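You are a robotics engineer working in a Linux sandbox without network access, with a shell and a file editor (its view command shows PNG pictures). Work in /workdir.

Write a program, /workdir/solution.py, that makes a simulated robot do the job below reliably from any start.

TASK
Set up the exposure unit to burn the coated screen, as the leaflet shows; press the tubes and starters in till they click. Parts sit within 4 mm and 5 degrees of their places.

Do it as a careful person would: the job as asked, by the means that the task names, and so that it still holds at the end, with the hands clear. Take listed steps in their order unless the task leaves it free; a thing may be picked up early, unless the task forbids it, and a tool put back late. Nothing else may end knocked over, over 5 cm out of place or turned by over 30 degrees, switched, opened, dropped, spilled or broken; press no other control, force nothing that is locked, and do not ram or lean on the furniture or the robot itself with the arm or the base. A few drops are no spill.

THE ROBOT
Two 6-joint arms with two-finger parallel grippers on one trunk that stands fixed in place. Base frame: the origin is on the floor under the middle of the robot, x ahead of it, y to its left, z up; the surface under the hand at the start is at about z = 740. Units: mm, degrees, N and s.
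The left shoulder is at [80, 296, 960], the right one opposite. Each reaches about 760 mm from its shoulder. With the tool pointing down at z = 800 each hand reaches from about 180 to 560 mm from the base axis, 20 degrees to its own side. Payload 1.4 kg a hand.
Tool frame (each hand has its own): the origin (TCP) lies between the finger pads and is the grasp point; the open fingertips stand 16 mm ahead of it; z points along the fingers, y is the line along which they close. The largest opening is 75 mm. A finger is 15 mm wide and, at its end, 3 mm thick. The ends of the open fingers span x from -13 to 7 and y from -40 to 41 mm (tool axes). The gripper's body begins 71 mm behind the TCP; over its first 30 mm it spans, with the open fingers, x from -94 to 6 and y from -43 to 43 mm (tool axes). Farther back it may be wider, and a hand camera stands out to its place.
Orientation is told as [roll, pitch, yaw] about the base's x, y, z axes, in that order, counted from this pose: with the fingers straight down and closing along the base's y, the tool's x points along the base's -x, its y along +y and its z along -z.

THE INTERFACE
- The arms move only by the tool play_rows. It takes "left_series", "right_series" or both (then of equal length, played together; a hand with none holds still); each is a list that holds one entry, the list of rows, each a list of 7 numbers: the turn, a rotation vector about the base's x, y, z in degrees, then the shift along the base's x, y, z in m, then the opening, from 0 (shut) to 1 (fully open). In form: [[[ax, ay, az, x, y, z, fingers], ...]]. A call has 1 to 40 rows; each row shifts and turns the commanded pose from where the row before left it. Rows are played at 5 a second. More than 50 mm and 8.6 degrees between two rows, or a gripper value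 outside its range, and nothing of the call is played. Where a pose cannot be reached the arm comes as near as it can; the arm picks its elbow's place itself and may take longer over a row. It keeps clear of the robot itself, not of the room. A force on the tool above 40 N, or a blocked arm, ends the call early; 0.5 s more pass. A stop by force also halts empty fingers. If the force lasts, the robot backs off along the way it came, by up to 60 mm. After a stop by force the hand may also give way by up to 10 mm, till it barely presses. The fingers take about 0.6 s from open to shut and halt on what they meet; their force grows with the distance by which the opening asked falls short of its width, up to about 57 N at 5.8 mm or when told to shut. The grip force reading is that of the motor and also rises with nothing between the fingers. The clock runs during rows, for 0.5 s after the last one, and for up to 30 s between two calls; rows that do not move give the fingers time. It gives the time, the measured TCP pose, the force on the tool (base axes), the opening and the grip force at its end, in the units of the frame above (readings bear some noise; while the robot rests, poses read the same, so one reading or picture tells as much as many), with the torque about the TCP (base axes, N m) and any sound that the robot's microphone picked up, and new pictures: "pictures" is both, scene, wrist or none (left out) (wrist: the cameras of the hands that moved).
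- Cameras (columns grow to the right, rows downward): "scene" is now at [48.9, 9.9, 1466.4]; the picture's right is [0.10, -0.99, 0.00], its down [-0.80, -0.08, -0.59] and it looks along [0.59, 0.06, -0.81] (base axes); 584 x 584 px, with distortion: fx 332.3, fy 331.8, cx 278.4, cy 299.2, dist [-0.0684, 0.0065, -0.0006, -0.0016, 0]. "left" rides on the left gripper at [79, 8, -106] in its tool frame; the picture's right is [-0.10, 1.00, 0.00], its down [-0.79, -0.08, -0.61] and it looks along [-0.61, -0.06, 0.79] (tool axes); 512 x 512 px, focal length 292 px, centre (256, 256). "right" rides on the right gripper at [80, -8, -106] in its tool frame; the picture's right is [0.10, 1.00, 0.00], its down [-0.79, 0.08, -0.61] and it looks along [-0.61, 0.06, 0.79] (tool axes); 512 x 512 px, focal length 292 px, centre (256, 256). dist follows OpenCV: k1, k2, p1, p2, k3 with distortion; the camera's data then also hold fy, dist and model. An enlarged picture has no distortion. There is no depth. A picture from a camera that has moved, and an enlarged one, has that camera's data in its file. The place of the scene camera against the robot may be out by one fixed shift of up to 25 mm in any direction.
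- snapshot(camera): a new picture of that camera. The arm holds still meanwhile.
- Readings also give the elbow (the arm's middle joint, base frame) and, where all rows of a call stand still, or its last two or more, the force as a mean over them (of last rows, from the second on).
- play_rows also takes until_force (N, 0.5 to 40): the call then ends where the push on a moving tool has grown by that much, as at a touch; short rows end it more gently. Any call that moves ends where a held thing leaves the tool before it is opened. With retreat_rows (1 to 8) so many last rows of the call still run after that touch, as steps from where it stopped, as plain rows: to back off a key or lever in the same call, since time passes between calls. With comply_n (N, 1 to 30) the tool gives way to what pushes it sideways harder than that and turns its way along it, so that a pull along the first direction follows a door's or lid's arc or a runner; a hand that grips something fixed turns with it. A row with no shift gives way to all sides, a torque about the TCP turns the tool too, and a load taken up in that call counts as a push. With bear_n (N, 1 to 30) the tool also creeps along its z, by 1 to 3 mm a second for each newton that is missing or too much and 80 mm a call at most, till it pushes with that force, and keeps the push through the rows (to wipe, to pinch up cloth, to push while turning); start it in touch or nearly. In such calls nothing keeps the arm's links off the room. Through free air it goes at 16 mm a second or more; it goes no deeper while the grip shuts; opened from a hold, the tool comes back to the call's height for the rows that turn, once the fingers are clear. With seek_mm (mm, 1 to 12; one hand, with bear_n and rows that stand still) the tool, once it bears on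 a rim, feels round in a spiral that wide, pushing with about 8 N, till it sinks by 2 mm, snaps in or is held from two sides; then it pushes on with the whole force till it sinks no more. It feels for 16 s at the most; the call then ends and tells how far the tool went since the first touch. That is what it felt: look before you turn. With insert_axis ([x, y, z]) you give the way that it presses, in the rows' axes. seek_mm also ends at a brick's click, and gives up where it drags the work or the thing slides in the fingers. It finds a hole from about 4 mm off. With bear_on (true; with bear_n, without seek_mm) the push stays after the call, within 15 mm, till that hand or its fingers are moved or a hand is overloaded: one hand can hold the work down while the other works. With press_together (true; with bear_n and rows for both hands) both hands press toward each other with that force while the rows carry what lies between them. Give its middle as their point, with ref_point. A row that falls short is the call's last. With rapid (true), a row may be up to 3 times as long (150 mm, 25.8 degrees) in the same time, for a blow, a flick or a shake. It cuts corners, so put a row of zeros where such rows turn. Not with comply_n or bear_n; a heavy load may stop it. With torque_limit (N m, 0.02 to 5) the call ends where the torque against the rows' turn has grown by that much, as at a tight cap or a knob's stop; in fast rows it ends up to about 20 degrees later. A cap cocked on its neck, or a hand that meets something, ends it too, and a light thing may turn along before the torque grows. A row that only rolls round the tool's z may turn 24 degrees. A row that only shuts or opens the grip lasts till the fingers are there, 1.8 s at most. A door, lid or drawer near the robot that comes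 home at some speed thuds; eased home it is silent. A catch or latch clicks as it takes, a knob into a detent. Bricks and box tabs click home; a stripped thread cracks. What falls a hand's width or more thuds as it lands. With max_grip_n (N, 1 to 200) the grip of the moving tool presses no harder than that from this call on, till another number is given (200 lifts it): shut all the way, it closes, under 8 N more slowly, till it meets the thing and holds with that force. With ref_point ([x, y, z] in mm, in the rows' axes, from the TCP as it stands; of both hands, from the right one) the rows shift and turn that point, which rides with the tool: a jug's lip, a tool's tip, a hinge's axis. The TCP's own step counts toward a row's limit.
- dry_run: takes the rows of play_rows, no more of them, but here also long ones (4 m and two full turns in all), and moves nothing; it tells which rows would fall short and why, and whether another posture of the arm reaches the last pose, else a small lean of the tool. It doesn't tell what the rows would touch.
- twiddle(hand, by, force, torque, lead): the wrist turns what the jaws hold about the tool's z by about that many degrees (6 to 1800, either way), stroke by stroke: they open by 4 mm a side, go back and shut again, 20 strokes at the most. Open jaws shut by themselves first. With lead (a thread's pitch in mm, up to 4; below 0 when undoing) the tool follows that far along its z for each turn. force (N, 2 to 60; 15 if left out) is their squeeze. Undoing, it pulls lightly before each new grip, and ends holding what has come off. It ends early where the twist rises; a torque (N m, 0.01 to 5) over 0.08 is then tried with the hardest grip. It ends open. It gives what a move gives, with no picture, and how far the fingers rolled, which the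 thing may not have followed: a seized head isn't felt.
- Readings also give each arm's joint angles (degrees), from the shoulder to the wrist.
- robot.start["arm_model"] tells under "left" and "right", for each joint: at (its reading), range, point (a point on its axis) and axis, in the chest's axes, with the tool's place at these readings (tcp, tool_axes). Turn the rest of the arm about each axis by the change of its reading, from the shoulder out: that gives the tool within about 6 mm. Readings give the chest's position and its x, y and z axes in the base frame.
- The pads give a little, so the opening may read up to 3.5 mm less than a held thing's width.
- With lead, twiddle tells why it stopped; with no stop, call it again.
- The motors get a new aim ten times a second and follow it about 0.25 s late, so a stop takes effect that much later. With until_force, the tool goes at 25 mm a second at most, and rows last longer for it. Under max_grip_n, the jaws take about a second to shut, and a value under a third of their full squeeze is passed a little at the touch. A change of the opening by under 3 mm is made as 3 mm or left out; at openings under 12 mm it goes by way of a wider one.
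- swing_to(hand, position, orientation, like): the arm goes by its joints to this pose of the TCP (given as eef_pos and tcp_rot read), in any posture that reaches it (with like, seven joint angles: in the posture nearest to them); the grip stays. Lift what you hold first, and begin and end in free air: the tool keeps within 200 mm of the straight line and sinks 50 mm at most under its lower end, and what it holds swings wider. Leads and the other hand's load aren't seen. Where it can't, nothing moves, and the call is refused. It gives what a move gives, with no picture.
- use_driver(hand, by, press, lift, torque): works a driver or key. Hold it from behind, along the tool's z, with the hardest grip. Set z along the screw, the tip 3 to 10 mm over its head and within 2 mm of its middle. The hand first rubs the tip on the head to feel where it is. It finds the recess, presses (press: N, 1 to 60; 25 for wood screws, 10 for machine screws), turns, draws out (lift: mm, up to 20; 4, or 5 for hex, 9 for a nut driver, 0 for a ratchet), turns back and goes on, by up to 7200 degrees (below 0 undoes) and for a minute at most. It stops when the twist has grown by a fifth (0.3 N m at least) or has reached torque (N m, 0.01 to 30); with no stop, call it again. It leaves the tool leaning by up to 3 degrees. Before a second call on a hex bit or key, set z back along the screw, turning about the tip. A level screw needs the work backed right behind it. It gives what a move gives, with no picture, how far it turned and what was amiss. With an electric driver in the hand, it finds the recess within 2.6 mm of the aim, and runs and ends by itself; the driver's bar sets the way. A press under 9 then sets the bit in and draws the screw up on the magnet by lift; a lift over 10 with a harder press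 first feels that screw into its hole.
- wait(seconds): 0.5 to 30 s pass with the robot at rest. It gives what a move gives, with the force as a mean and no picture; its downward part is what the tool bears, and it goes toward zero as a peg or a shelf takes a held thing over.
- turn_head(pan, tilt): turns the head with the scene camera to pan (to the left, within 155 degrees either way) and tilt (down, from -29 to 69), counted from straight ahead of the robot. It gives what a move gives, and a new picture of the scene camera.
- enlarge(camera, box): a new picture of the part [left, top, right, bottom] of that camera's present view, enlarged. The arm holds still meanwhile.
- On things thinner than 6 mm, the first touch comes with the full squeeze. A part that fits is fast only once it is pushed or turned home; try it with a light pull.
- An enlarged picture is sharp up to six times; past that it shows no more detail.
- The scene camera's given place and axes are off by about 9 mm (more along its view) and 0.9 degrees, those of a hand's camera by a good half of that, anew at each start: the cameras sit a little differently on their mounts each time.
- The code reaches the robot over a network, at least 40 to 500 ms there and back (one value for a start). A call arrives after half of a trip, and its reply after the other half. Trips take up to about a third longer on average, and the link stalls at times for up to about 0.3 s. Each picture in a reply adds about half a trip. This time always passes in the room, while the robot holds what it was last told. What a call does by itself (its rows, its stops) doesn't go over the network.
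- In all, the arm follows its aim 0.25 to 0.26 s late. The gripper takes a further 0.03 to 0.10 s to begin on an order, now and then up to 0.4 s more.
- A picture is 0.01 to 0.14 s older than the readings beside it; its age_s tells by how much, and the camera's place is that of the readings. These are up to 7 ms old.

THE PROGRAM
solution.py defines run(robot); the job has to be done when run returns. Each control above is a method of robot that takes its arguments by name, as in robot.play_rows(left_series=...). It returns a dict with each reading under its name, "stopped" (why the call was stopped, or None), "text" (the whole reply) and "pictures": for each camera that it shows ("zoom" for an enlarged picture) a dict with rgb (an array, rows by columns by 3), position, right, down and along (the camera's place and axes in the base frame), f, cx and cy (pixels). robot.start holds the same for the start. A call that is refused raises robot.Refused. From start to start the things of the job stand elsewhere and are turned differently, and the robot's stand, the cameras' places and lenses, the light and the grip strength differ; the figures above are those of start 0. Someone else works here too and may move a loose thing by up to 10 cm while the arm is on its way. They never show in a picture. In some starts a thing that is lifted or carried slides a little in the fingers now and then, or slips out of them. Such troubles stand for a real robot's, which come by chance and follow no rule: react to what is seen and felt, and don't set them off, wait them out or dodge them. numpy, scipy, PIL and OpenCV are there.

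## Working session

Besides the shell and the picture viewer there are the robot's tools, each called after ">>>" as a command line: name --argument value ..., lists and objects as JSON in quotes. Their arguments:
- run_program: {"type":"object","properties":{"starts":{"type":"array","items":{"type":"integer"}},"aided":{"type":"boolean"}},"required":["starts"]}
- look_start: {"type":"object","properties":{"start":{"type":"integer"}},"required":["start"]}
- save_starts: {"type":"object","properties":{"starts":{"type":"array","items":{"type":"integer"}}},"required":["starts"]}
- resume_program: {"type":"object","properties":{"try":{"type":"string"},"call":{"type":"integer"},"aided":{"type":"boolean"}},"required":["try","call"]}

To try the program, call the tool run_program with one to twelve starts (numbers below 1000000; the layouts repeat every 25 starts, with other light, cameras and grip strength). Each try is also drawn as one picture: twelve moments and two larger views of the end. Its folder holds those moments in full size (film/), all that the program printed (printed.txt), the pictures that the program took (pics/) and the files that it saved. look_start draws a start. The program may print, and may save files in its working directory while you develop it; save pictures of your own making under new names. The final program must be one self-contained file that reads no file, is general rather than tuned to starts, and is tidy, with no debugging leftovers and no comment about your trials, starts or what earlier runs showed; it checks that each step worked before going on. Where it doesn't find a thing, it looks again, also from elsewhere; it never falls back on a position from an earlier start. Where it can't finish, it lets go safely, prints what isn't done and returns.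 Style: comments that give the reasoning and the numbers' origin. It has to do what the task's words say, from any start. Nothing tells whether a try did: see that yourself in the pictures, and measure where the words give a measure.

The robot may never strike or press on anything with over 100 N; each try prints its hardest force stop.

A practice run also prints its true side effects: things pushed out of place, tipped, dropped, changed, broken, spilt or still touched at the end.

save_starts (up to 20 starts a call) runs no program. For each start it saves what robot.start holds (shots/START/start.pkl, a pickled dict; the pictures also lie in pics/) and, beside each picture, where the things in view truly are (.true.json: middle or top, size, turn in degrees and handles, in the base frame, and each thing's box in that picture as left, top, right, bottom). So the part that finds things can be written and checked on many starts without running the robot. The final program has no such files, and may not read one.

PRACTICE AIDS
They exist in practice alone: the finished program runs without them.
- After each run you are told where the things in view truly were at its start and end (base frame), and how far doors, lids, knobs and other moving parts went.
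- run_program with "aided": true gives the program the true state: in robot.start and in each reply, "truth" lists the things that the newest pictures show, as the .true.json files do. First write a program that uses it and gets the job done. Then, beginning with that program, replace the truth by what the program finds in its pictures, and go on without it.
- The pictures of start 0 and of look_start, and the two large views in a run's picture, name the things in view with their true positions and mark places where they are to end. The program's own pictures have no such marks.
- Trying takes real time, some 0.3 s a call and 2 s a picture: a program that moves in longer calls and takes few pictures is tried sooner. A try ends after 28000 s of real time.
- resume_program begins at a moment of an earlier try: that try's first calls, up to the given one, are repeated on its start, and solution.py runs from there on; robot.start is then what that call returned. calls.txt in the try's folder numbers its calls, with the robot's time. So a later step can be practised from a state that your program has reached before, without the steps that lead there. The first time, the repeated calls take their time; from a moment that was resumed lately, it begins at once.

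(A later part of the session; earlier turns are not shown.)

View /workdir/v/a.png

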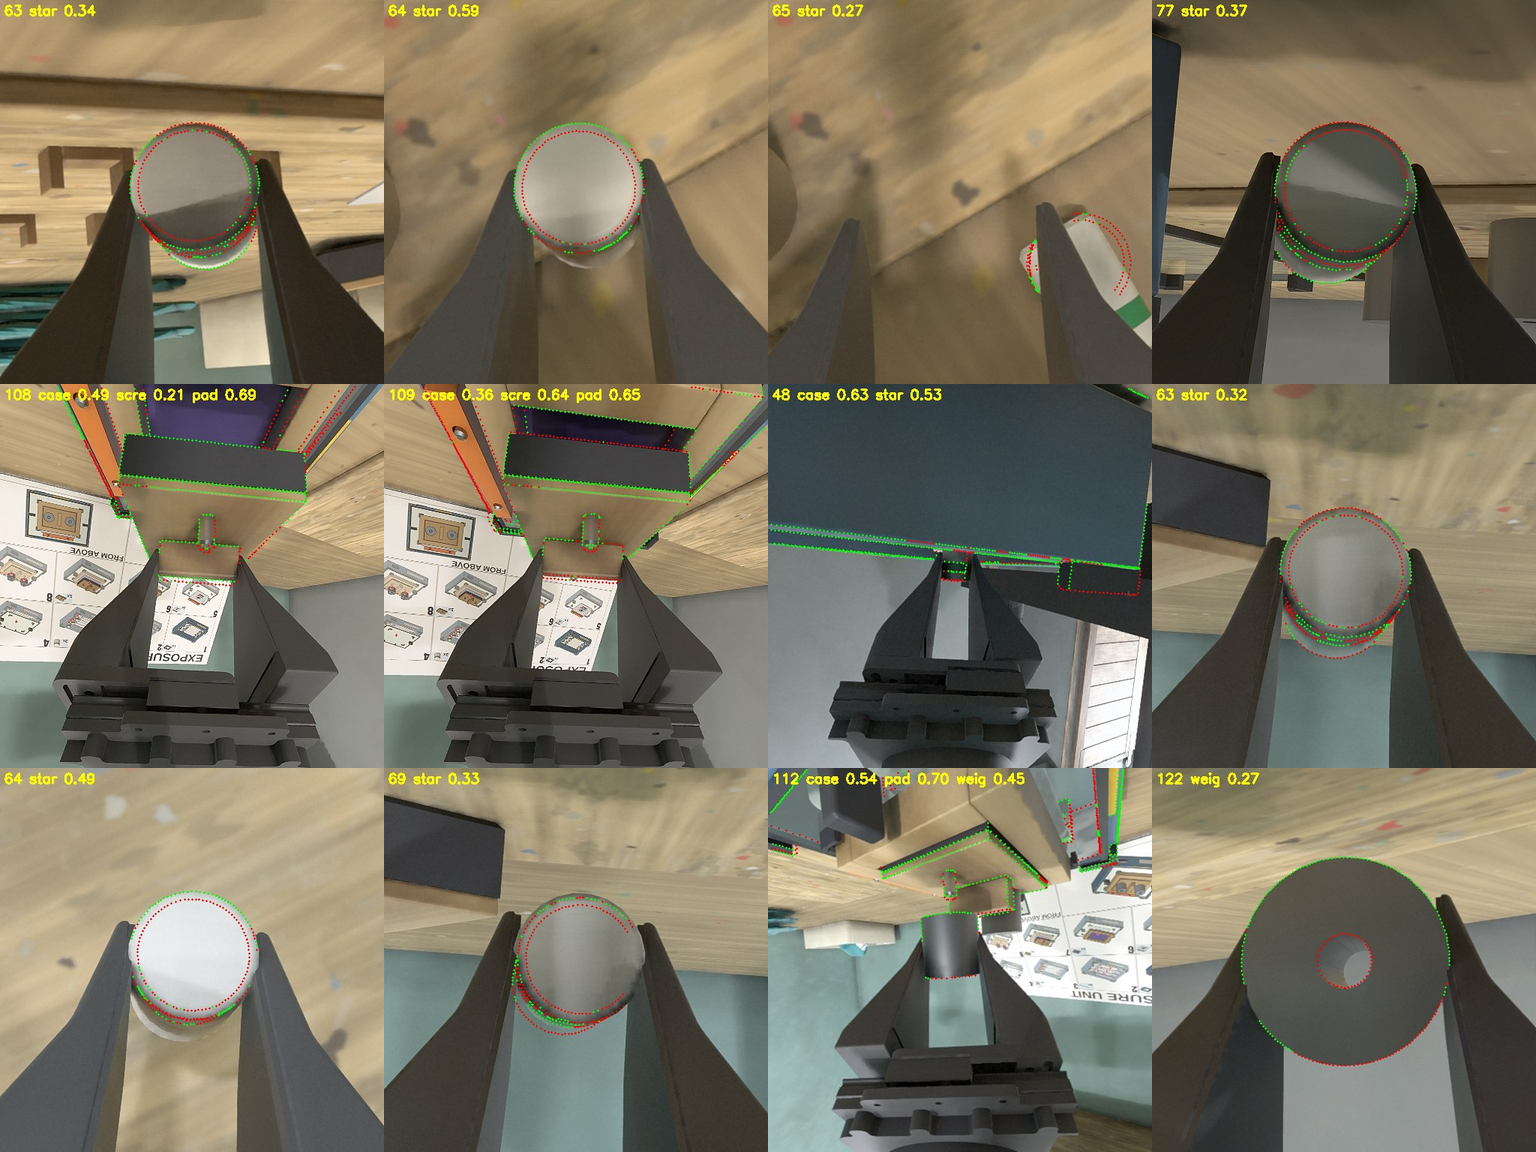

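```bash
cd /workdir && sed 's/  */ /g' runs/016_start0/log.txt | awk '/look60 /{p=1} /look68 /{p=0} p' | cut -c1-170 | grep -v "^ miss"; ls runs/016_start0/pics | head -5; ls runs/016_start0/pics | wc -l; du -sh runs/016_start0; df -h /workdir | tail -1
```

```text
 look60 right starter True sc [0.79, 0.81] n 366 innov [-0.3 -1.3 0.4 1.3 -2.8 0.2] moved [-0.2 -0.7 0.2 -0.3 -0.2 0.3]
<< carry False
<< advance None
>> advance 0 c296 00:13:23
>> carry Leg(left 9.9 last=False lean 45) case c296 00:13:25
>> grip Leg(left 9.9 last=False lean 45) c296 00:13:25
 r c297 t470 at [ 303.8 -384.7 1205. ] lag [-0.9 -1.5 1.5 -0.1 -0.1 -0.6] F [ 1. 1. -0.] w 30.8
 l c298 t477 at [347.8 -30.9 801.2] lag [-2.4 -0.1 -1.8 0.2 -0. -0.4] F [ 0. -0. 1.] w 30.8
 look61 left starter True sc [0.75, 0.77] n 387 innov [-1.7 -4.4 0.9 1.7 -2.9 -0.2] moved [-0.5 -1. 0.4 0. 0. -0.1]
 displacement 1.2
 l c300 t478 at [349.5 -42.7 772.3] lag [-0.6 -1.4 -0.5 -0.2 -0.4 -0.3] F [-3. 4. 2.] w 30.8
 look62 left starter True sc [0.63, 0.5] n 413 innov [-0.3 -0.6 0.3 0.3 -0.4 -0. ] moved [-0.1 -0.1 0.1 0. 0. -0. ]
 displacement 1.3
 l c302 t479 at [352. -48.1 764.9] lag [ 0.3 -0.7 -0.7 -0.1 -0.4 -0.1] F [-2. 2. 2.] w 30.8
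 l c303 t480 at [353.7 -49.2 757.5] lag [ 0.9 -1. 0. -0.1 -0.4 0. ] F [-1. 1. 1.] w 30.8
 l c304 t481 at [355.9 -51.6 754.7] lag [ 0.3 -0.6 -1.2 -0. -0.3 0.2] F [-1. 1. 1.] w 30.8
 l c305 t483 at [357.3 -53.4 755. ] lag [-1.1 1.2 -1.5 0.1 -0.1 -0.1] F [ 0. -1. -1.] w 19.8
<< grip True
>> lift c305 00:13:41
 l c306 t484 at [358.1 -53.9 774.7] lag [ 0.3 -0.7 2.4 -0.2 -0.4 -0. ] F [ 3. -2. -1.] w 19.8
 l c307 t485 at [357.7 -53.4 786.1] lag [ 0.1 -0.7 3.3 -0.3 -0.3 -0.1] F [ 1. -0. -4.] w 19.8
 look63 left starter False sc [0.34, 0.3] n 391 innov [ 1.1 -1.3 0. 0. 0.1 -0. ] moved [0. 0. 0. 0. 0. 0.]
<< lift None
>> lower None c308 00:13:44
 l c309 t493 at [360.4 263.3 811.4] lag [-1.3 2.2 -0.8 0.4 0.1 -0.2] F [-1. -1. 1.] w 19.8
 look64 left starter True sc [0.49, 0.59] n 246 innov [ 1.2 0.9 0.5 6.3 -2.9 0.2] moved [ 0.9 0.8 0.3 5.7 -2.2 0.1]
 l c311 t495 at [357.6 269.6 797.2] lag [-0.6 0.8 0. -0.5 -0. -0.2] F [ 0. -0. -1.] w 19.8
 l c312 t496 at [358.2 267.2 795.1] lag [-0.5 1.7 -1.1 -0.1 0.1 0. ] F [ 2. -2. -3.] w 19.8
 displacement 1.3 (1, 1, 0)
 l c313 t497 at [358.3 268.2 784.1] lag [-0.5 1.7 -0.1 -0. -0. -0.1] F [ 1. -2. -2.] w 19.8
 l c314 t498 at [358.8 267.4 783.6] lag [-1. 2.5 -2.6 0. 0.1 0. ] F [-1. 0. 3.] w 19.8
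 l c315 t498 at [358.8 267.6 783.6] lag [-0.5 1.5 -2.1 -0.1 0. -0. ] F [-1. 0. 2.] w 19.8
>> let_go . c315 00:14:00
 l c316 t500 at [358.8 267.4 783.6] lag [-0.5 1.7 -2.1 -0.1 0.1 0. ] F [-1. 1. 1.] w 30.8
 l c317 t501 at [354.2 264.8 799.7] lag [ 0.9 -1.1 2. -0.4 -0.2 0.1] F [ 0. 1. -2.] w 30.8
 l c318 t502 at [351. 257.4 829.5] lag [-0.9 -2. 0.8 -0.5 -0.2 0. ] F [ 1. -0. -2.] w 30.8
<< let_go None
<< lower None
 look65 left starter False sc [0.09, 0.27] n 130 innov [ 12.5 -27.5 0.1 1.1 -2.9 1.1] moved [0. 0. 0. 0. 0. 0.]
>> inspect starter c319 00:14:04
 l c320 t504 at [351.3 257.1 829.6] lag [-1.2 -1.7 0.7 -0.4 -0. -0.1] F [ 0. -0. -0.] w 75.0
 l c321 t512 at [337.3 264.4 830.5] lag [21.6 7. 15.3 -4.3 -1.9 26.3] F [-1. 0. -1.] w 75.0
 l c322 t514 at [358.7 270.5 843.6] lag [ 0.2 0.9 2.2 -0.3 -0.1 0.1] F [-0. -0. -1.] w 75.0
 look66 left starter False sc [0.04, 0.13] n 339 innov [ 6.5 -33.8 -5.2 -1.3 -4.2 -1.1] moved [0. 0. 0. 0. 0. 0.]
 l c324 t520 at [360.9 276.2 850.2] lag [-1.2 0.3 -0.7 0. -0. -0.7] F [ 0. -0. -1.] w 75.0
 look67 left starter False sc [0.08, 0.17] n 333 innov [ 9.9 -21.4 3.3 2.9 -4.6 2.5] moved [0. 0. 0. 0. 0. 0.]
<< inspect None
<< carry False
<< advance None
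>> advance 0 c325 00:14:17
 l c326 t524 at [ 301.9 385.7 1202.2] lag [-1.8 2.4 0.8 -0.2 0. 0.3] F [-2. 0. -4.] w 75.0
 find scene starter 1 [array([368., 242., 756.])] [0.84, 0.53, 0.42, 0.41, 0.32, 0.9]
 survey picture 68
>> inspect starter c336 00:14:27
 l c337 t532 at [369.1 232.1 830.2] lag [-3.2 1.1 -1.3 0.3 0.5 0.2] F [0. 0. 0.] w 75.0
 look69 left starter True sc [0.87] n 299 innov [ 2.5 2.7 -9.2 -0.3 -0.1 -0.1] moved [ 2.3 2.3 -8.4 -0.3 0. -0.1]
<< inspect None
>> carry Leg(left 15.7 last=False lean 0) case c338 00:14:32
>> grip Leg(left 15.7 last=False lean 0) c338 00:14:32
 l c339 t537 at [367.9 232.6 829.2] lag [-2. 0.6 -0.3 0. 0.1 -0.2] F [-1. -0. 0.] w 29.9
 l c340 t542 at [368.8 234. 810.5] lag [-2.2 0.3 -1.2 0.2 0.1 -0.5] F [1. 0. 1.] w 29.9
 look70 left starter True sc [0.86] n 327 innov [ 1.2 -0.9 0.8 0.3 -0.1 -0.1] moved [ 0.5 -0.5 0.5 0.1 -0. -0. ]
 displacement 0.9
 l c342 t543 at [370.8 232.7 783.5] lag [-2.3 -0. -1.3 0.3 -0.1 -0.5] F [1. 1. 2.] w 29.9
 look71 left starter True sc [0.8, 0.8] n 379 innov [ 0.5 -0.3 0.3 0.1 0.7 -0. ] moved [ 0.1 -0.1 0.2 0. -0. -0. ]
 displacement 1.1
 l c344 t544 at [370.9 232.1 773.6] lag [-2.1 0.1 -1.4 0.2 -0.2 -0.4] F [ 1. -0. 1.] w 29.9
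 l c345 t545 at [371.6 231.5 767.6] lag [-2.8 0.9 -2.5 0.3 0.2 -0.4] F [0. 0. 2.] w 29.9
 l c346 t546 at [369.1 232.3 760.1] lag [-0.9 1. -1.2 0.1 -0.2 -0.4] F [-1. 1. 0.] w 29.9
 l c347 t548 at [369.2 232.7 760. ] lag [-1. 0.6 -1.1 0.1 -0.3 -0.3] F [-2. -0. 0.] w 19.8
<< grip True
>> lift c347 00:14:45
 l c348 t549 at [366.1 234.1 775.3] lag [ 0.4 -0.5 4.3 0.1 -0.3 -0.3] F [ 1. 0. -0.] w 19.8
 l c349 t550 at [371.6 233.2 793.8] lag [-1.9 -1. 2.5 0.2 -0.3 -0.4] F [ 6. -3. -2.] w 19.8
 look72 left starter True sc [0.71, 0.71] n 326 innov [-2.2 0.1 0.2 -0.1 -0.4 0.3] moved [-2.1 0.1 0.2 -0. -0. 0.3]
<< lift None
>> lower None c350 00:14:48
 l c351 t555 at [300.9 110.3 788.1] lag [-2.2 0.9 -1.5 0.1 -0.1 -0.4] F [-1. -0. 0.] w 19.8
 look73 left starter True sc [0.82] n 325 innov [ 0.5 0.3 0. -0. -0.4 0. ] moved [ 0.2 0.1 -0. 0.1 -0.1 0. ]
 l c353 t556 at [299.1 112.5 774.7] lag [-1.2 0.8 -1.2 -0. 0. -0.4] F [-3. 1. 2.] w 19.8
 l c354 t557 at [299.1 113.1 770.7] lag [-0.3 0.2 -0.9 -0.3 -0.2 -0.4] F [-3. 1. 0.] w 19.8
 displacement 1.2 (1, 1, 0)
 l c355 t558 at [301.2 109.5 762.6] lag [-1.5 3.1 -1.6 0. 0.1 -0.4] F [ 1. -2. -1.] w 19.8
 l c356 t558 at [301.5 109.7 761.9] lag [-1.9 2.9 -3.9 0.1 0.1 -0.5] F [ 2. -1. 4.] w 19.8
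 l c357 t559 at [301.3 109.5 761.9] lag [-0.1 0.4 -1.9 -0.3 -0.1 -0.4] F [ 0. -0. 2.] w 19.8
>> let_go . c357 00:15:01
 l c358 t560 at [301.4 109.7 759.4] lag [-0.2 0.2 0.6 -0.2 -0.2 -0.3] F [ 1. -0. 0.] w 30.8
 l c359 t562 at [300.9 109.4 778. ] lag [ 0.1 0.2 3. -0.2 -0.2 -0.2] F [-1. -0. -1.] w 30.8
 l c360 t562 at [302. 110.7 809. ] lag [-0.9 -1.1 2.1 -0.2 -0.2 -0.3] F [-1. 0. -2.] w 30.8
<< let_go None
<< lower None
 look74 left starter True sc [0.86] n 335 innov [ 1.4 -1.9 0. 0.5 -0. -0. ] moved [ 0.7 -1. 0. 0.4 -0.2 0. ]
<< carry False
<< advance None
>> advance 0 c361 00:15:04
>> carry Leg(right 10.3 last=False lean 45) case c361 00:15:06
>> grip Leg(right 10.3 last=False lean 45) c361 00:15:06
 l c362 t571 at [ 301. 386.6 1205.2] lag [-0.7 0.2 0.6 0.1 -0.2 -0.1] F [-1. -0. -1.] w 30.8
 r c363 t577 at [273.2 93.5 822.3] lag [-0.7 1.5 -3.4 -0.4 0.2 0.2] F [0. 0. 2.] w 30.8
 look75 right starter True sc [0.79, 0.79] n 418 innov [-0.5 1.5 1.1 -1.5 -2.5 -0.1] moved [-0.2 0.4 0.6 -0. 0. -0.1]
 displacement 0.8
 r c365 t578 at [276.8 106.6 789.9] lag [ 0.7 2.2 -0.5 0.1 0. -0. ] F [-2. -4. 2.] w 30.8
 look76 right starter True sc [0.67, 0.68] n 433 innov [-0.6 -0.1 0.1 -1.5 -2.2 0. ] moved [-0.1 0. 0. -0. 0. 0. ]
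 displacement 0.8
 r c367 t580 at [279. 111. 782.7] lag [ 1.4 1.8 0.3 0.2 0.1 -0. ] F [-2. -2. 1.] w 30.8
 r c368 t580 at [280.9 112.3 777. ] lag [1.5 2.5 0.3 0.3 0.1 0. ] F [-1. -2. 1.] w 30.8
 r c369 t581 at [282.3 114.9 772.6] lag [ 1.3 2.2 0. 0.2 0. -0.3] F [ 0. -2. -2.] w 30.8
 r c370 t583 at [282.8 116.2 773.4] lag [ 0.8 0.9 -0.8 0.1 0.1 -0.3] F [ 0. -1. 1.] w 19.8
<< grip True
>> lift c370 00:15:21
 r c371 t584 at [283.3 115.8 792.3] lag [ 1. 2.8 3.5 0.3 0.1 -0.1] F [ 1. 1. -0.] w 19.8
 r c372 t585 at [283.4 115.8 805.7] lag [ 0.4 3.1 3.2 0.3 0. -0.1] F [-1. -1. -3.] w 19.8
 look77 right starter False sc [0.37, 0.37] n 393 innov [-0.3 0.3 -0.5 0.1 -0.1 0.4] moved [0. 0. 0. 0. 0. 0.]
<< lift None
>> lower None c373 00:15:24
 r c374 t594 at [ 416.5 -364.3 925.2] lag [ 18.6 -10.4 -115.2 0.5 -0.1 -0.6] F [-0. 0. 1.] w 19.8
 r c375 t596 at [ 434.3 -376.7 810.9] lag [ 0.8 2. -0.9 0.6 0.1 -0.4] F [-0. 0. 1.] w 19.8
 look78 right starter True sc [0.38, 0.63] n 227 innov [ 1.7 2.5 -3.6 5.8 -2.3 0.2] moved [ 1.1 2.3 -2.3 5.5 -1. 0. ]
 r c377 t598 at [ 434.1 -377.8 798.4] lag [ 1.7 1.2 2.1 -0.5 -0.1 0. ] F [0. 0. 1.] w 19.8
 r c378 t598 at [ 434.2 -378. 798.1] lag [ 2.6 0.5 1.5 -0.6 -0.2 0. ] F [-1. 1. -1.] w 19.8
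 displacement 1.2 (1, 1, 0)
 r c379 t599 at [ 436.7 -379.4 793.4] lag [ 0.9 1.2 -3.5 -0.4 0.4 -0. ] F [-4. 2. 3.] w 19.8
 r c380 t600 at [ 437.9 -379.1 788.4] lag [-0.3 0.9 -1.5 -0.2 0.4 0. ] F [ 4. -3. -2.] w 19.8
 r c381 t601 at [ 439.7 -379.3 787.9] lag [ 0.8 0.7 1. -0.2 0.1 0.1] F [ 2. -2. -1.] w 19.8
>> let_go . c381 00:15:44
 r c382 t602 at [ 439.5 -379.1 787.6] lag [ 1. 0.5 1.3 -0.2 -0.1 0.1] F [ 1. -1. -1.] w 30.8
 r c383 t603 at [ 438.4 -382.8 806.7] lag [ 1.5 -2.4 1.4 -0.7 -0.2 -0.2] F [-4. 2. -0.] w 30.8
 r c384 t604 at [ 436.6 -392.5 834.2] lag [-0.3 -2.3 1.9 -0.2 -0.2 -0.2] F [ 1. -2. -2.] w 30.8
<< let_go None
<< lower None
 look79 right starter True sc [0.83] n 309 innov [ 3. -6.4 -2.8 -0.5 0.7 0.6] moved [ 1.6 -3.4 -1.3 -0.3 0.7 0. ]
<< carry False
<< advance None
>> advance 0 c385 00:15:47
>> carry Leg(right 1.0 last=True lean 10) case c385 00:15:47
>> grip Leg(right 1.0 last=True lean 10) c385 00:15:47
 r c386 t613 at [ 440.8 -376.4 839.5] lag [ 1.2 1.1 -2.3 -0.4 -0.3 0. ] F [-1. 0. 0.] w 30.8
 look80 right starter True sc [0.81] n 381 innov [ 2.2 -1.9 -2.4 -0.2 -0.2 0.4] moved [ 0.5 -0.8 -0.9 -0.1 -0.1 0. ]
 displacement 1.3
 r c388 t614 at [ 448.4 -372.6 807.4] lag [-1.8 1.2 -3.5 -0.4 0.3 -0.4] F [-2. 1. 2.] w 30.8
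 look81 right starter True sc [0.8] n 447 innov [ 0.7 -0.3 -0.6 -0.1 0. 0.6] moved [ 0. -0.1 -0.2 -0.1 -0. 0. ]
 displacement 1.6
 r c390 t615 at [ 446.4 -372.5 795.8] lag [-1.7 1.5 -3.3 -0.1 0.2 -0.2] F [-0. -1. 1.] w 30.8
 r c391 t616 at [ 446.3 -371.6 788.9] lag [-1.1 1.2 -3.1 0.2 0.3 -0.1] F [ 0. -0. 1.] w 30.8
 r c392 t617 at [ 444.6 -371.6 782.8] lag [ 1.6 1.3 -1.8 0.2 -0.1 0.1] F [-6. 1. 2.] w 30.8
 r c393 t619 at [ 446.3 -371.1 783.3] lag [-0.1 0.8 -2.3 0.1 0.2 -0.3] F [-0. 0. 0.] w 19.8
<< grip True
>> lift c393 00:16:00
 r c394 t620 at [ 442.4 -370.8 799.6] lag [ 2.7 1. 2.7 0. -0.5 -0. ] F [-1. 0. -2.] w 19.8
 r c395 t621 at [ 447.4 -371.4 816.5] lag [ 1.4 1.4 1.6 0. -0.6 -0.4] F [ 5. -1. -2.] w 19.8
 look82 right starter True sc [0.78, 0.78] n 341 innov [ 1.3 1.7 -0.7 0.6 0.2 0.3] moved [ 0.9 1.4 -0.2 0.5 0.2 0. ]
<< lift None
>> lower case c396 00:16:03
 r c397 t628 at [414.7 22.8 825.4] lag [ 1.5 0.7 -3. 0. -0.3 -0.1] F [-2. -1. -0.] w 19.8
 look83 right case True sc [0.69, 0.69] n 954 innov [ 0.3 -1.4 -0. 0.2 0.1 0.1] moved [ 0. -0.1 -0. 0. 0. 0. ]
 look83 right starter True sc [0.85] n 123 innov [ 0.5 0.2 0.3 -0.1 -0. 0. ] moved [ 0.1 0.1 0. -0.1 0.1 -0. ]
 r c399 t630 at [416.7 22.8 814. ] lag [-0.5 -0.9 -4.9 -0.1 0.3 -0.4] F [-3. -3. 0.] w 19.8
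 look84 right case True sc [0.7, 0.7] n 877 innov [-0. 0.1 -0.3 0.2 0.1 0.1] moved [ 0. -0. -0. 0. 0. 0.]
 look84 right starter True sc [0.89] n 121 innov [ 0.5 0.2 0.2 -0.1 -0.2 0. ] moved [ 0.1 0. 0. -0. -0. -0. ]
 r c401 t632 at [414.8 20.4 806.7] lag [-0.8 -0.2 -3.8 -0.1 0.2 -0.3] F [-2. -0. -1.] w 19.8
 displacement 0.8 (1, 1, 0)
 r c402 t632 at [414.5 20.9 799.1] lag [-0.7 0.1 -4.1 -0.2 0.4 -0.4] F [-2. -1. -0.] w 19.8
 r c403 t633 at [414.2 21.1 796.6] lag [-0.4 0. -7.6 -0.3 0.3 -0.4] F [-3. -2. 2.] w 19.8
 r c404 t634 at [413.8 21.9 790.3] lag [ 0. -0.7 -7.3 -0.4 0.2 -0.4] F [-1. 0. 4.] w 19.8
>> press . c404 00:16:21
 r c405 t635 at [413.3 21.8 788.8] lag [ -9.9 -10.8 -22.9 -2.6 2.6 -0.4] F [1. 0. 7.] w 19.8
 push 6 miss [ 1.2 -0.3 1. 0. -0.1 -0. ]
 r c406 t636 at [413.4 21.5 788.1] lag [-15.4 -15.8 -31.9 -3.9 3.7 -0.4] F [1. 1. 9.] w 19.8
 push 9 miss [ 1.1 -0. 1.7 0.1 -0.2 -0. ]
 r c407 t637 at [413.3 20.8 787.4] lag [-20.9 -20.6 -40.6 -5.2 4.9 -0.4] F [-4. -2. 12.] w 19.8
 push 12 miss [ 1.2 0.7 2.4 -0. -0.2 -0.1]
 r c408 t638 at [412.6 21.5 786.6] lag [-27.9 -28.8 -51.9 -6.8 6.3 -0.3] F [ 2. 1. 14.] w 19.8
 push 16 miss [ 1.9 0. 3.2 0. -0.4 -0.1]
 r c409 t639 at [411.9 22.1 784.8] lag [-35.2 -37.1 -61.8 -8.5 8. -0.4] F [ 2. 2. 20.] w 19.8 heard: snap
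 push 20 miss [ 2.6 -0.5 5. 0. -0.4 -0.2]
<< press True
 r c410 t641 at [413.1 22.9 789.7] lag [-2. -1. -9.7 -0.5 0.7 -0.3] F [4. 3. 1.] w 19.8
>> let_go . c410 00:16:32
 r c411 t642 at [413.5 22.4 789.2] lag [-2.4 -0.5 -9.2 -0.5 0.6 -0.3] F [-2. -1. 1.] w 30.8
 r c412 t644 at [409.2 19.4 802. ] lag [ 1.4 2.6 3.8 0.3 -0.5 -0.4] F [ 2. 1. -2.] w 30.8
 r c413 t644 at [407.9 17.8 832.5] lag [ 0. 3.3 3.3 0.2 -0.3 -0.4] F [ 2. 2. -1.] w 30.8
<< let_go None
<< lower None
<< carry True
<< advance True
CHECKPOINT 413
>> advance 0 c413 00:16:35
>> carry Leg(left 2.1 last=True lean 20) case c413 00:16:35
>> grip Leg(left 2.1 last=True lean 20) c413 00:16:35
 r c414 t650 at [ 302.2 -384.5 1209.3] lag [-0.9 0. -2.4 -0. 0.2 -0.2] F [ 1. -0. -0.] w 30.8
 l c415 t655 at [547.1 283.2 821.8] lag [-1.8 -2.3 -2.5 0.3 0.3 -0.2] F [-9. 1. -0.] w 30.8
 look85 left glass True sc [0.86] n 849 innov [ 0.2 -0.7 0.5 -0.2 -0.3 0.1] moved [ 0.1 -0.3 0.3 -0.1 -0.1 0. ]
 displacement 0.8
 l c417 t656 at [551.7 280. 793. ] lag [-2.9 -1.2 -3.8 0.3 0.6 0. ] F [-1. 0. 2.] w 30.8
 look86 left glass True sc [0.8, 0.8] n 870 innov [ 0.4 -0.9 0.1 -0. -0. 0. ] moved [ 0.2 -0.2 -0.1 -0.1 -0. -0. ]
 displacement 1.0
 l c419 t658 at [549.4 280.7 778.1] lag [ 0.4 -1.2 0. 0.3 -0.4 -0.2] F [-6. 2. 1.] w 30.8
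 l c420 t658 at [555.4 279.4 776.8] lag [-1.2 0.4 -1.8 0.3 -0.1 -0.4] F [-7. 1. 1.] w 30.8
 l c421 t659 at [556.2 280.1 772.5] lag [-2.8 1.5 -4.2 0.3 0.5 -0.6] F [ 0. -0. 1.] w 30.8
 l c422 t661 at [555.6 281.6 771.8] lag [-2.2 -0. -3.5 0.1 0.4 -0.3] F [-2. 0. 0.] w 21.8
<< grip True
>> lift c422 00:16:51
 l c423 t662 at [551. 280.2 775. ] lag [ 3.4 1.8 17.1 0.4 -1.4 -0.1] F [-0. 0. -5.] w 21.8
 l c424 t663 at [549.6 278.7 801.5] lag [ 9.5 4.7 19.4 1.6 -2.9 -0.1] F [-3. 0. -5.] w 21.8
 look87 left glass True sc [0.83] n 809 innov [-0.3 0.2 -0.1 -0. -0.1 0. ] moved [-0.3 0.1 -0.1 -0. -0.1 0. ]
<< lift None
>> lower case c425 00:16:56
 l c426 t668 at [390.2 59. 861.4] lag [13.2 -2.4 10.9 -0.9 -3.9 -0.4] F [ 1. -1. -3.] w 21.6
 look88 left case True sc [0.48, 0.48] n 911 innov [ 1.1 0.2 -0.9 -0.2 0.3 0.3] moved [ 0.1 0. -0. -0. 0. 0. ]
 look88 left glass True sc [0.38, 0.81] n 784 innov [ -0.3 -2.4 -11.4 -1.2 0.5 -0.1] moved [ -0.3 -2.4 -11.3 -1.2 0.5 -0.1]
 l c428 t669 at [393.8 54.9 853.7] lag [14.5 -3. 10.5 -1. -4.2 -0.2] F [ 4. -2. -3.] w 21.6
 look89 left case True sc [0.51, 0.51] n 977 innov [ 0.4 -0.3 0.1 -0.3 0.2 0.2] moved [ 0. -0. 0. -0. 0. 0.]
 look89 left glass True sc [0.73, 0.73] n 756 innov [ 0.4 0. 0.1 -0.1 -0. 0. ] moved [ 0.2 0. 0.1 -0. -0. 0. ]
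 l c430 t671 at [394.6 54.5 849. ] lag [15.2 -3.2 11.1 -1.1 -4.1 -0. ] F [ 1. -1. -1.] w 21.6
 displacement 0.9 (1, 1, 0)
 l c431 t672 at [395.1 54.5 839.9] lag [15.3 -3.4 11.7 -1.2 -4.1 0. ] F [ 0. -1. -4.] w 21.6
 l c432 t673 at [395.5 54.7 834.3] lag [14.8 -3.6 11.3 -1.1 -4.1 0. ] F [-4. 1. -2.] w 21.6
 l c433 t674 at [395.7 55. 832. ] lag [14.6 -3.9 7.6 -1. -4. -0.1] F [-0. 0. -1.] w 21.6
< truncated lines 219-315 >
...-1.] w 15.2
 displacement 2.4 (1, 1, 0)
 l c486 t750 at [463.1 124.5 839.2] lag [ 1.1 -3.8 4.2 -0.4 -0.6 -0.2] F [-4. 3. -1.] w 15.2
 displacement 1.6 (1, 1, 0)
 l c487 t750 at [465.2 123.2 839.6] lag [ 0.3 -2.9 1.5 -0.3 -0.4 -0.1] F [-2. 2. -1.] w 15.2
 displacement 1.4 (1, 1, 0)
 l c488 t751 at [465.4 123.5 834.6] lag [-0.7 -2.3 1.4 -0.3 -0.3 -0.1] F [-6. 3. -2.] w 15.2
 l c489 t752 at [466.1 122.7 831.9] lag [-1.4 -1.5 -0.2 -0.2 0. -0.1] F [ 5. -0. 1.] w 15.2
 l c490 t753 at [466.1 122.5 831.5] lag [-1.4 -1.3 -4.2 -0.2 0. -0.1] F [ 2. -0. 2.] w 15.2
 l c491 t754 at [466.1 122.9 830. ] lag [-1.4 -1.6 -7. -0.1 0. -0.1] F [0. 0. 4.] w 15.2
 l c492 t754 at [466.7 124.6 829.7] lag [ -7. -0.8 -15.2 0.8 1.7 -0.3] F [-6. 1. 5.] w 15.2
 push 4 miss [-2.3 -0.4 -5.3 0.3 0.7 -0.2]
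 l c493 t756 at [463.3 123.5 849.8] lag [ 1.4 -2.2 8.3 -0.5 -1. -0.1] F [-4. 2. -3.] w 15.2
 look102 left case True sc [0.46, 0.45] n 482 innov [ 0.5 0.1 -0.1 0. 0.1 -0.1] moved [ 0. 0. -0. -0. 0. -0.]
 look102 left glass True sc [0.74, 0.74] n 412 innov [-0.5 -0.5 0.4 -0. -0.1 0. ] moved [-0.1 -0.1 0. -0. -0. 0. ]
 look102 left screen True sc [0.84] n 448 innov [ 0.3 -0.4 0.5 -0.2 0.1 -0.1] moved [ 0.1 -0.1 0.1 -0. 0. -0. ]
 l c495 t758 at [466.1 122.6 850.5] lag [-0.3 -0.6 5.5 -0.4 -0.9 -0. ] F [-1. 1. -1.] w 15.2
 look103 left case True sc [0.44, 0.44] n 479 innov [ 0.2 -0.3 -0.4 -0.1 0.1 -0. ] moved [ 0. -0. -0. -0. 0. -0.]
 look103 left glass True sc [0.74, 0.74] n 418 innov [-0.4 -0.5 0.1 0. -0.1 0. ] moved [-0. -0.1 0. 0. -0. 0. ]
 look103 left screen True sc [0.8] n 463 innov [-0.2 -0.9 0.4 -0.2 0.1 -0.1] moved [-0. -0.2 0.1 -0. 0. -0. ]
 l c497 t759 at [464.3 124.5 844. ] lag [-0.2 -1.1 5.1 -0.2 -0.7 -0.1] F [ 3. -1. -1.] w 15.2
 displacement 0.5 (1, 1, 0)
 l c498 t760 at [464.7 124.1 839.1] lag [-0.5 -1.1 0.5 -0.3 -0.3 -0.1] F [-0. 1. -1.] w 15.2
 l c499 t761 at [465.9 123.8 835.1] lag [-1.7 -0.8 0.2 -0. -0.1 -0.1] F [ 1. -0. -0.] w 15.2
 l c500 t762 at [466.2 123. 831.3] lag [-2. 0.1 -0.3 -0.1 -0.1 -0. ] F [ 0. 1. -0.] w 15.2
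 l c501 t763 at [465.5 124. 829.2] lag [-1.3 -0.9 -2.6 -0.1 -0.2 -0. ] F [-0. 0. 2.] w 15.2
 l c502 t763 at [464.2 126.6 823.8] lag [-5. -1. -5.6 0.3 0.9 -0.2] F [ 5. -2. 3.] w 15.2
 push 4 miss [ 0.2 -2.3 0.8 -0.3 0.2 -0.2]
 l c503 t764 at [464.1 125.8 824. ] lag [-0.1 -0.3 3.9 -0.1 -0.6 -0.1] F [-1. -1. -1.] w 15.2
>> let_go . c503 00:18:56
 l c504 t766 at [464.4 125.5 824.1] lag [-0.4 0. 3.8 -0.1 -0.5 -0.1] F [ 0. 1. -1.] w 26.2
 l c505 t767 at [463.3 124.7 843.8] lag [-1. -0.6 5.2 -0.1 -0.5 -0.2] F [ 1. 0. -1.] w 26.2
 l c506 t768 at [461.3 124.2 873.2] lag [-1.6 -0.8 5.8 -0.1 -0.6 -0.1] F [-3. 1. -2.] w 26.2
<< let_go None
<< lower None
 look104 left case True sc [0.52, 0.52] n 670 innov [-0.4 -0.2 0.3 -0.5 0.5 -0.1] moved [ 0. 0. -0. -0. 0. -0.]
 look104 left glass True sc [0.66, 0.65] n 582 innov [-0.5 -0.2 0.1 0.3 0.1 0.1] moved [-0.1 -0. -0. 0. 0. 0. ]
 look104 left screen True sc [0.84] n 547 innov [-1.2 0.3 0.4 0.1 -0. 0. ] moved [-0.9 0.2 0.3 0. -0. -0. ]
 displacement 1.2
<< carry True
<< advance True
CHECKPOINT 507
>> advance 0 c507 00:19:01
>> carry Leg(right 4.1 last=True lean 40) screen c507 00:19:01
>> grip Leg(right 4.1 last=True lean 40) c507 00:19:01
 l c508 t774 at [ 303.1 386.4 1208.2] lag [-3.4 0.6 1.3 0.2 0.2 -0.2] F [ 3. -1. -1.] w 26.2
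 r c509 t779 at [ 631.1 -362.3 849.3] lag [ 1.6 3.2 -3.2 0.1 0.1 0.2] F [-3. -0. 0.] w 60.1
 look105 right pad True sc [0.51, 0.56] n 654 innov [-4.7 3.4 4. -0.3 0.9 -0.1] moved [-2.4 1.6 2.1 -0.2 0.4 -0. ]
 displacement 3.8
 r c511 t780 at [ 637.6 -351.3 822.2] lag [ 1.8 0.7 -2.6 -0.1 0. -0.2] F [-5. 2. -0.] w 60.1
 look106 right pad True sc [0.56, 0.57] n 603 innov [-0.5 1. 2.5 1. -1. 0.5] moved [-0.3 0. 0.2 0. 0.1 -0. ]
 displacement 4.2
 r c513 t782 at [ 640.6 -353. 814.2] lag [ 1.4 1. -3.3 0.2 0.1 -0.3] F [ 7. -3. -1.] w 60.1
 r c514 t782 at [ 640.9 -352.6 805.8] lag [ 2.7 1.8 -2.5 0.1 -0.2 -0.4] F [-4. 0. 1.] w 60.1
 r c515 t783 at [ 644.2 -351.5 803.1] lag [ 2.1 2. -3.8 -0. -0.1 -0.5] F [-3. 0. 1.] w 60.1
 r c516 t785 at [ 644.6 -350.7 803.2] lag [ 1.7 1.2 -3.9 -0. -0.1 -0.2] F [-3. 0. 0.] w 49.1
<< grip True
>> lift c516 00:19:15
 r c517 t786 at [ 641.6 -349.9 812. ] lag [ 5.6 1. 10.7 -0.1 -1.5 -0.4] F [-0. 1. -2.] w 49.1
 r c518 t787 at [ 645.4 -350.1 837.5] lag [ 4.6 0.3 8.4 0. -0.9 -0.3] F [ 0. 0. -3.] w 49.1
 look107 right pad True sc [0.63, 0.63] n 523 innov [ 1. 1.2 2. 1.1 -1.1 0.6] moved [ 0.9 1. 1.7 0.8 -0.8 0.4]
<< lift None
>> lower screen c519 00:19:17
 r c520 t794 at [468.8 89.8 908. ] lag [ 2.5 2. -0.1 0.2 -0.4 -0.4] F [-2. -1. 0.] w 49.1
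 look108 right case True sc [0.49, 0.35] n 223 innov [ 1.7 -2.8 -1.7 -0.9 -0.7 -0.3] moved [-0. -0. -0. -0. -0. -0.]
 look108 right screen False sc [0.21, 0.21] n 78 innov [-0.1 0.5 -0.3 0. -0.1 0.1] moved [0. 0. 0. 0. 0. 0.]
 look108 right pad True sc [0.69, 0.67] n 368 innov [ 0. -0.1 0.4 -0. -0.1 -0.1] moved [ 0. -0.1 0.2 -0. -0.1 -0.1]
 r c522 t796 at [467.5 90.7 887.3] lag [ 3.1 0.7 0.8 0.5 -0.8 -0.8] F [-1. -0. -0.] w 49.1
 look109 right case False sc [0.34, 0.36] n 198 innov [-1.4 0.6 0.2 -0. 0.7 -2.5] moved [0. 0. 0. 0. 0. 0.]
 look109 right screen True sc [0.64, 0.64] n 125 innov [-1.8 1.6 1.5 0.3 0.3 -0.4] moved [-0.4 0.6 0.1 0. 0. -0.3]
 look109 right pad True sc [0.64, 0.65] n 370 innov [-0.3 -0.9 -1.4 -1. 1. -0.9] moved [-0. 0. 0.1 0.1 -0.1 0. ]
 r c524 t798 at [468.5 89.5 882.7] lag [ 1.5 2.5 3.4 0.6 -0.5 -0.7] F [ 1. 2. -0.] w 49.1
 displacement 2.6 (1, 1, 0)
 r c525 t798 at [466.6 90.7 882.3] lag [ 1.8 3. 2.9 0.7 -0.5 -0.4] F [-2. -2. -0.] w 49.1
 displacement 1.1 (1, 1, 0)
 r c526 t799 at [467. 92.3 879.8] lag [ 1.8 2. -0.6 0.7 -0.4 -0.1] F [-1. -2. 0.] w 49.1
 r c527 t800 at [467.3 92.2 875.4] lag [ 1.5 2.2 -1.6 0.5 -0.2 -0.1] F [ 0. -1. -1.] w 49.1
 r c528 t801 at [467. 92.4 868.5] lag [ 1.8 2. -0. 0.5 -0.2 -0.1] F [5. 6. 1.] w 49.1
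 r c529 t802 at [467.3 91.8 863.3] lag [ 1.6 2.6 -0.2 0.5 -0.1 -0.1] F [-3. -4. 0.] w 49.1
 r c530 t803 at [467.6 93.7 862.8] lag [ 1.3 0.8 -5.1 0. 0.4 -0.2] F [2. 3. 2.] w 49.1
 r c531 t804 at [468.3 92.5 860.8] lag [-13.1 -10.5 -26.1 -3.6 4. 0.2] F [-2. -2. 3.] w 49.1
 push 4 miss [-1.2 -1.2 -2.7 -0.8 0.5 0.2]
 r c532 t805 at [469.2 91.8 863.2] lag [ 0.9 3.7 -0.5 0.4 -0.1 0. ] F [ 5. 6. -1.] w 49.1
>> let_go . c532 00:19:45
 r c533 t807 at [468.2 93.1 862.8] lag [ 1.9 2.4 -0.1 0.4 -0.1 -0.1] F [ 0. -1. -0.] w 60.1
 r c534 t808 at [464.3 91.9 883.1] lag [ 0.1 0.6 1.7 0.3 -0.1 -0.5] F [ 3. 3. -0.] w 60.1
 r c535 t809 at [453.6 87.8 907.8] lag [ 0.8 1.2 5.2 0.5 -0.5 -0.6] F [-0. 1. 1.] w 60.1
<< let_go None
<< lower None
 look110 right case True sc [0.57, 0.56] n 331 innov [ 0.5 1.1 0.8 0.5 -0. -0.1] moved [ 0. -0. 0. 0. 0. 0.]
 look110 right screen True sc [0.74, 0.75] n 171 innov [ 0.7 0.2 0.6 0.1 0.3 -0.3] moved [ 0.3 0.1 0.1 0. 0. -0.1]
 look110 right pad True sc [0.67, 0.66] n 242 innov [ 1.1 0.6 1.5 0.3 -0.4 -1.4] moved [ 0.8 0.5 1.4 0.3 -0.4 -1.2]
 displacement 2.7
<< carry True
<< advance True
CHECKPOINT 536
>> advance 0 c536 00:19:49
>> carry Leg(left 1.1 last=True lean 5) pad c536 00:19:49
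>> grip Leg(left 1.1 last=True lean 5) c536 00:19:49
 l c537 t811 at [ 302. 386.3 1209.4] lag [-2.3 0.7 0.1 0.2 0.3 -0.3] F [-1. -0. -0.] w 46.2
 r c538 t817 at [ 303.8 -387.5 1209.3] lag [-1.7 0.9 -0.5 0.1 -0.2 -0.5] F [ 3. -0. 5.] w 60.1
 l c539 t821 at [377.3 355.5 821. ] lag [-3.3 0.5 -0.3 -0.3 0.3 0.2] F [-0. 1. 2.] w 46.2
 look111 left weight True sc [0.89] n 293 innov [-0.4 -2.2 0.1 -0.1 0.2 0.1] moved [-0.1 -0.9 0.1 -0.1 0.1 0. ]
 displacement 1.0
 l c541 t822 at [375.5 352.8 791.3] lag [-2.5 0.2 -0.3 -0.1 0.1 0.1] F [-0. 1. 0.] w 46.2
 look112 left weight True sc [0.83] n 313 innov [ 0.2 -0. 0.3 -0.1 0. -0.1] moved [ 0. 0. 0.1 -0. -0. 0. ]
 displacement 1.0
 l c543 t823 at [375.8 352.2 780.8] lag [-2. 0.4 0.4 -0.2 0.1 0.1] F [ 2. 1. -0.] w 46.2
 l c544 t824 at [376.2 352.8 775.3] lag [-2.1 -0.3 -0.5 -0.2 0.1 -0. ] F [2. 1. 2.] w 46.2
 l c545 t825 at [376.4 352.6 769.2] lag [-2.5 -0.8 -0.2 -0.2 0.2 -0. ] F [ 1. -0. 1.] w 46.2
 l c546 t827 at [376.6 352.4 769.1] lag [-2.7 -0.6 -0.1 -0.1 0.3 -0.1] F [-1. 0. 1.] w 34.3
<< grip True
>> lift c546 00:20:04
 l c547 t828 at [371.8 351.6 782.6] lag [ 2.8 0.6 8.2 -0. -0.7 -0. ] F [ 0. 0. -4.] w 34.3
 l c548 t828 at [378.7 352.3 803.2] lag [ 0.7 0.7 6.2 -0.2 -0.4 -0.1] F [-1. -0. -4.] w 34.3
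 look113 left weight True sc [0.87] n 270 innov [-0.9 -0.4 -0.1 -0.1 -0.1 -0. ] moved [-0.8 -0.4 -0.1 -0.1 -0.1 -0. ]
<< lift None
>> lower pad c549 00:20:07
 l c550 t837 at [438.2 137.9 904.4] lag [ 8.2 -65.1 -8.9 1.5 0.3 -28.6] F [ 2. -1. -3.] w 33.0
 l c551 t840 at [444.2 70.8 888. ] lag [ 2.2 2. 7.5 0.4 -1.3 -0.5] F [ 0. -0. -2.] w 33.0
 look114 left case True sc [0.69, 0.69] n 521 innov [-0.5 -0.1 0.7 0.1 0.2 -0.2] moved [ 0. -0. 0. -0. 0. -0.]
 look114 left pad True sc [0.59, 0.56] n 126 innov [ 1.1 1. 0.1 -0.3 0.2 -0.7] moved [ 0.7 0.6 -0. -0.1 0. -0.2]
 look114 left weight True sc [0.75, 0.8] n 85 innov [-2.6 -1.5 0.2 -0.1 -0. -0. ] moved [-2.6 -1.5 0.3 -0.1 -0. 0. ]
 l c553 t842 at [447.4 73.3 881.3] lag [ 3.8 3.7 7. 0.4 -1.5 -0.4] F [ 1. -2. -1.] w 33.0
 look115 left case True sc [0.67, 0.67] n 453 innov [ 0.8 1.6 0.1 0.1 -0. 0.2] moved [ 0. 0. 0. 0. -0. 0.]
 look115 left pad True sc [0.66, 0.68] n 112 innov [ 0.9 1.1 0. -0.3 0.1 -0.5] moved [ 0.3 0.3 -0. -0.1 0. -0.1]
 look115 left weight True sc [0.77, 0.78] n 83 innov [-0.1 -0.2 -0.6 -0.1 0. 0. ] moved [-0. -0.1 -0.3 -0. 0. 0. ]
 l c555 t843 at [450.2 76.9 876.8] lag [ 3.5 3. 7.2 0.6 -1.6 -0.4] F [-0. 0. -2.] w 33.0
 displacement 0.8 (1, 1, 0)
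 l c556 t844 at [449.6 77.3 868. ] lag [ 3.8 1.9 7.1 0.4 -1.8 -0.3] F [-1. 1. -1.] w 33.0
 l c557 t845 at [450.4 76.8 863.3] lag [ 3. 2.3 6.9 0.4 -1.8 -0.3] F [-0. -1. -2.] w 33.0
 l c558 t846 at [450. 76.8 859. ] lag [ 3.3 2.3 6.4 0.4 -1.8 -0.3] F [ 0. -1. -2.] w 33.0
 l c559 t847 at [450. 77. 853.7] lag [ 3.3 2. 6.8 0.4 -1.8 -0.3] F [ 2. -1. -1.] w 33.0
 l c560 t847 at [450.5 77. 852.2] lag [ 2.8 2. 3.5 0.4 -1.7 -0.3] F [ 1. -2. 1.] w 33.0
 l c561 t848 at [450.7 76.9 852.5] lag [ 3.3 3.1 5.9 0.4 -1.5 -0.1] F [ 2. -1. -0.] w 33.0
>> let_go . c561 00:20:34
 l c562 t850 at [451.1 77.8 852.7] lag [ 2.9 2.2 5.7 0.3 -1.3 -0.2] F [-0. -0. 0.] w 46.2
 l c563 t851 at [453.4 77.5 873.5] lag [ 0.3 1.6 6.2 -0. -0.3 -0.1] F [ 5. -4. 1.] w 46.2
 l c564 t852 at [454.7 79.2 902.4] lag [-1.8 -1.3 7.2 -0.2 -0.6 -0.2] F [-1. 0. -4.] w 46.2
<< let_go None
<< lower None
 look116 left case True sc [0.66, 0.66] n 646 innov [-1. -0.9 0.5 0.1 0.1 -0.2] moved [-0. -0. 0. 0. -0. -0.]
 look116 left pad True sc [0.71, 0.65] n 107 innov [ 0.3 0.2 0.1 -0.1 0.1 -0.4] moved [ 0.1 0.1 -0. -0. 0. -0.1]
 look116 left weight True sc [0.79, 0.81] n 92 innov [ 0.4 1.2 0.5 -0.1 -0.4 1.3] moved [ 0.2 0.9 0.1 -0.1 -0.3 0. ]
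 displacement 0.9
<< carry True
<< advance True
CHECKPOINT 565
>> advance 0 c565 00:20:40
>> carry Leg(left 1.6 last=True lean 20) pad c565 00:20:40
>> grip Leg(left 1.6 last=True lean 20) c565 00:20:40
 l c566 t859 at [305.6 316.4 826.1] lag [-2.7 0.3 0.8 -0. 0.2 -0.2] F [-0. -0. 2.] w 46.2
 look117 left weight True sc [0.93] n 296 innov [-1. -0.8 -0.1 -0.3 0.5 0.1] moved [-0.4 -0.2 0.1 -0.2 0.2 0. ]
 displacement 0.6
 l c568 t860 at [304.3 313. 791.2] lag [-1.9 0.3 0.8 0.1 0.3 -0.2] F [0. 1. 2.] w 46.2
 look118 left weight True sc [0.93] n 294 innov [ 0.1 -1.4 -0.2 -0. 0.1 0.1] moved [ 0.2 -0.3 -0. -0.1 0. 0. ]
 displacement 0.7
 l c570 t862 at [306.1 310.7 781.4] lag [-2.5 0.1 0.7 0.2 0.4 -0.2] F [ 1. -0. 2.] w 46.2
 l c571 t862 at [304.9 308.8 774.7] lag [-1.7 0.6 0.4 -0. 0.1 -0.2] F [0. 2. 3.] w 46.2
 l c572 t863 at [306.1 309.1 769.1] lag [-1.9 0.2 0.7 -0.2 0.1 -0.2] F [-1. 1. 1.] w 46.2
 l c573 t865 at [306.3 308.9 769. ] lag [-2.1 0.4 0.8 -0.2 0. -0.2] F [-0. 1. -0.] w 35.2
<< grip True
>> lift c573 00:20:50
 l c574 t866 at [301.2 308.8 785.3] lag [ 3.4 0.7 6.3 0.1 -1.2 -0.3] F [-0. -1. -4.] w 35.2
 l c575 t867 at [307.1 308.9 801.4] lag [ 2.6 0.8 6.1 -0.1 -0.8 -0.3] F [ 0. 1. -3.] w 35.2
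 look119 left weight True sc [0.82] n 259 innov [-0.1 -0.9 -0.1 -0.1 0.2 0.1] moved [-0.1 -0.7 0. -0.1 0.2 0. ]
<< lift None
>> lower pad c576 00:20:53
 l c577 t874 at [513.2 98.5 883.1] lag [ 4.5 -1.6 8.8 -0.6 -1.7 -0.1] F [-3. 3. -3.] w 35.2
 look120 left case True sc [0.55, 0.54] n 392 innov [ 0.9 -2.3 -0.1 -0.4 0.3 -0.1] moved [ 0. 0. 0. -0. 0. -0.]
 look120 left pad True sc [0.44, 0.43] n 250 innov [ 0.5 -0.2 0.7 -0. -0.1 -0.6] moved [ 0.1 -0. 0.1 -0. -0. -0.2]
 look120 left weight True sc [0.82] n 74 innov [-0.3 0.3 -0.4 -0. 0.2 -0. ] moved [-0. 0. -0.1 -0. 0. -0. ]
 l c579 t876 at [518.5 94.7 877. ] lag [ 2.7 -1.3 8.9 -0.8 -1.6 0. ] F [10. -4. -1.] w 35.2
 look121 left case True sc [0.68, 0.65] n 388 innov [-0.3 -0.9 -0. -0.2 0.3 -0.1] moved [ 0. -0. -0. -0. 0. -0.]
 look121 left pad True sc [0.61, 0.62] n 262 innov [ 0.2 -0.3 -0. 0.3 -0.1 -0.6] moved [ 0. -0. 0. 0. -0. -0.1]
 look121 left weight True sc [0.73, 0.83] n 68 innov [-0.8 0.9 -1.8 -0. 0.6 -0. ] moved [-0.8 0.9 -1.7 -0. 0.6 0. ]
 l c581 t878 at [516.6 95.3 869.4] lag [ 3.6 -3.2 14.2 -0.9 -2. -0.2] F [12. -4. -2.] w 35.2
 displacement 2.1 (1, 1, 0)
 l c582 t878 at [517.1 93.7 869.9] lag [ 3.9 -3.3 15.5 -1. -2.2 -0.3] F [ 7. -2. -2.] w 35.2
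 displacement 0.4 (1, 1, 0)
 l c583 t879 at [517.1 94.3 867. ] lag [ 4.2 -4. 14.3 -0.9 -2. -0.3] F [10. -6. -3.] w 35.2
 l c584 t880 at [517.7 93.4 864.1] lag [ 3.6 -3.1 12.3 -0.7 -1.7 -0.2] F [ 2. -2. -2.] w 35.2
 l c585 t881 at [517.3 93.4 860.5] lag [ 3.9 -3. 11.1 -0.7 -1.7 -0.2] F [ 1. 0. -1.] w 35.2
 l c586 t882 at [517.1 93. 857.1] lag [ 4.1 -2.6 9.7 -0.6 -1.5 -0.2] F [ 8. -4. -1.] w 35.2
 l c587 t882 at [516.8 93.2 852.4] lag [ 4.4 -2.8 9.5 -0.6 -1.5 -0.2] F [ 2. -1. -1.] w 35.2
 l c588 t884 at [516.1 93.8 848.8] lag [-4. 0.6 0.5 0.3 0.7 -0.1] F [10. -4. 1.] w 35.2
 push 4 miss [1.1 0.1 0.5 0.1 0.3 0.2]
 l c589 t885 at [516.3 93.9 849. ] lag [ 3.7 -3.4 14.3 -0.8 -1.8 -0.3] F [ 3. -0. -2.] w 35.2
>> let_go . c589 00:21:16
 l c590 t886 at [518.6 93. 852.2] lag [ 1.4 -2.5 11.1 -0.6 -1.4 -0.3] F [ 1. -0. -2.] w 46.2
 l c591 t887 at [518.4 92.5 877. ] lag [-1.5 -0.4 7.2 -0.3 -0.4 -0.2] F [10. -4. 0.] w 46.2
 l c592 t888 at [514. 95.1 906. ] lag [-2.2 -0.5 7.7 -0.2 -0.5 -0.1] F [-3. 0. -2.] w 46.2
<< let_go None
<< lower None
 look122 left case True sc [0.68, 0.68] n 445 innov [ 0.1 -0.4 -0.6 -0.3 0.3 -0.1] moved [ 0. 0. -0. -0. 0. -0.]
 look122 left pad True sc [0.45, 0.43] n 232 innov [-0.2 -0. 0.4 -0. -0.2 -0.2] moved [-0. -0. 0. -0. -0. -0.]
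 look122 left weight True sc [0.85] n 87 innov [-0.2 0.1 0.3 0.6 0. 0. ] moved [-0.1 0.1 0.2 0.5 0. -0. ]
 displacement 0.3
<< carry True
<< advance True
CHECKPOINT 593
>> rest 0 c593 00:21:20
 l c594 t894 at [ 301.5 387.4 1211. ] lag [-2.4 -0. 0.4 -0.1 0.4 -0.4] F [ 1. -1. 2.] w 46.2
<< rest True
000_left.json
000_left.png
000_right.json
000_right.png
000_scene.json
332
103M	runs/016_start0
/dev/vda        252G  2.9G   79G   4% /
```

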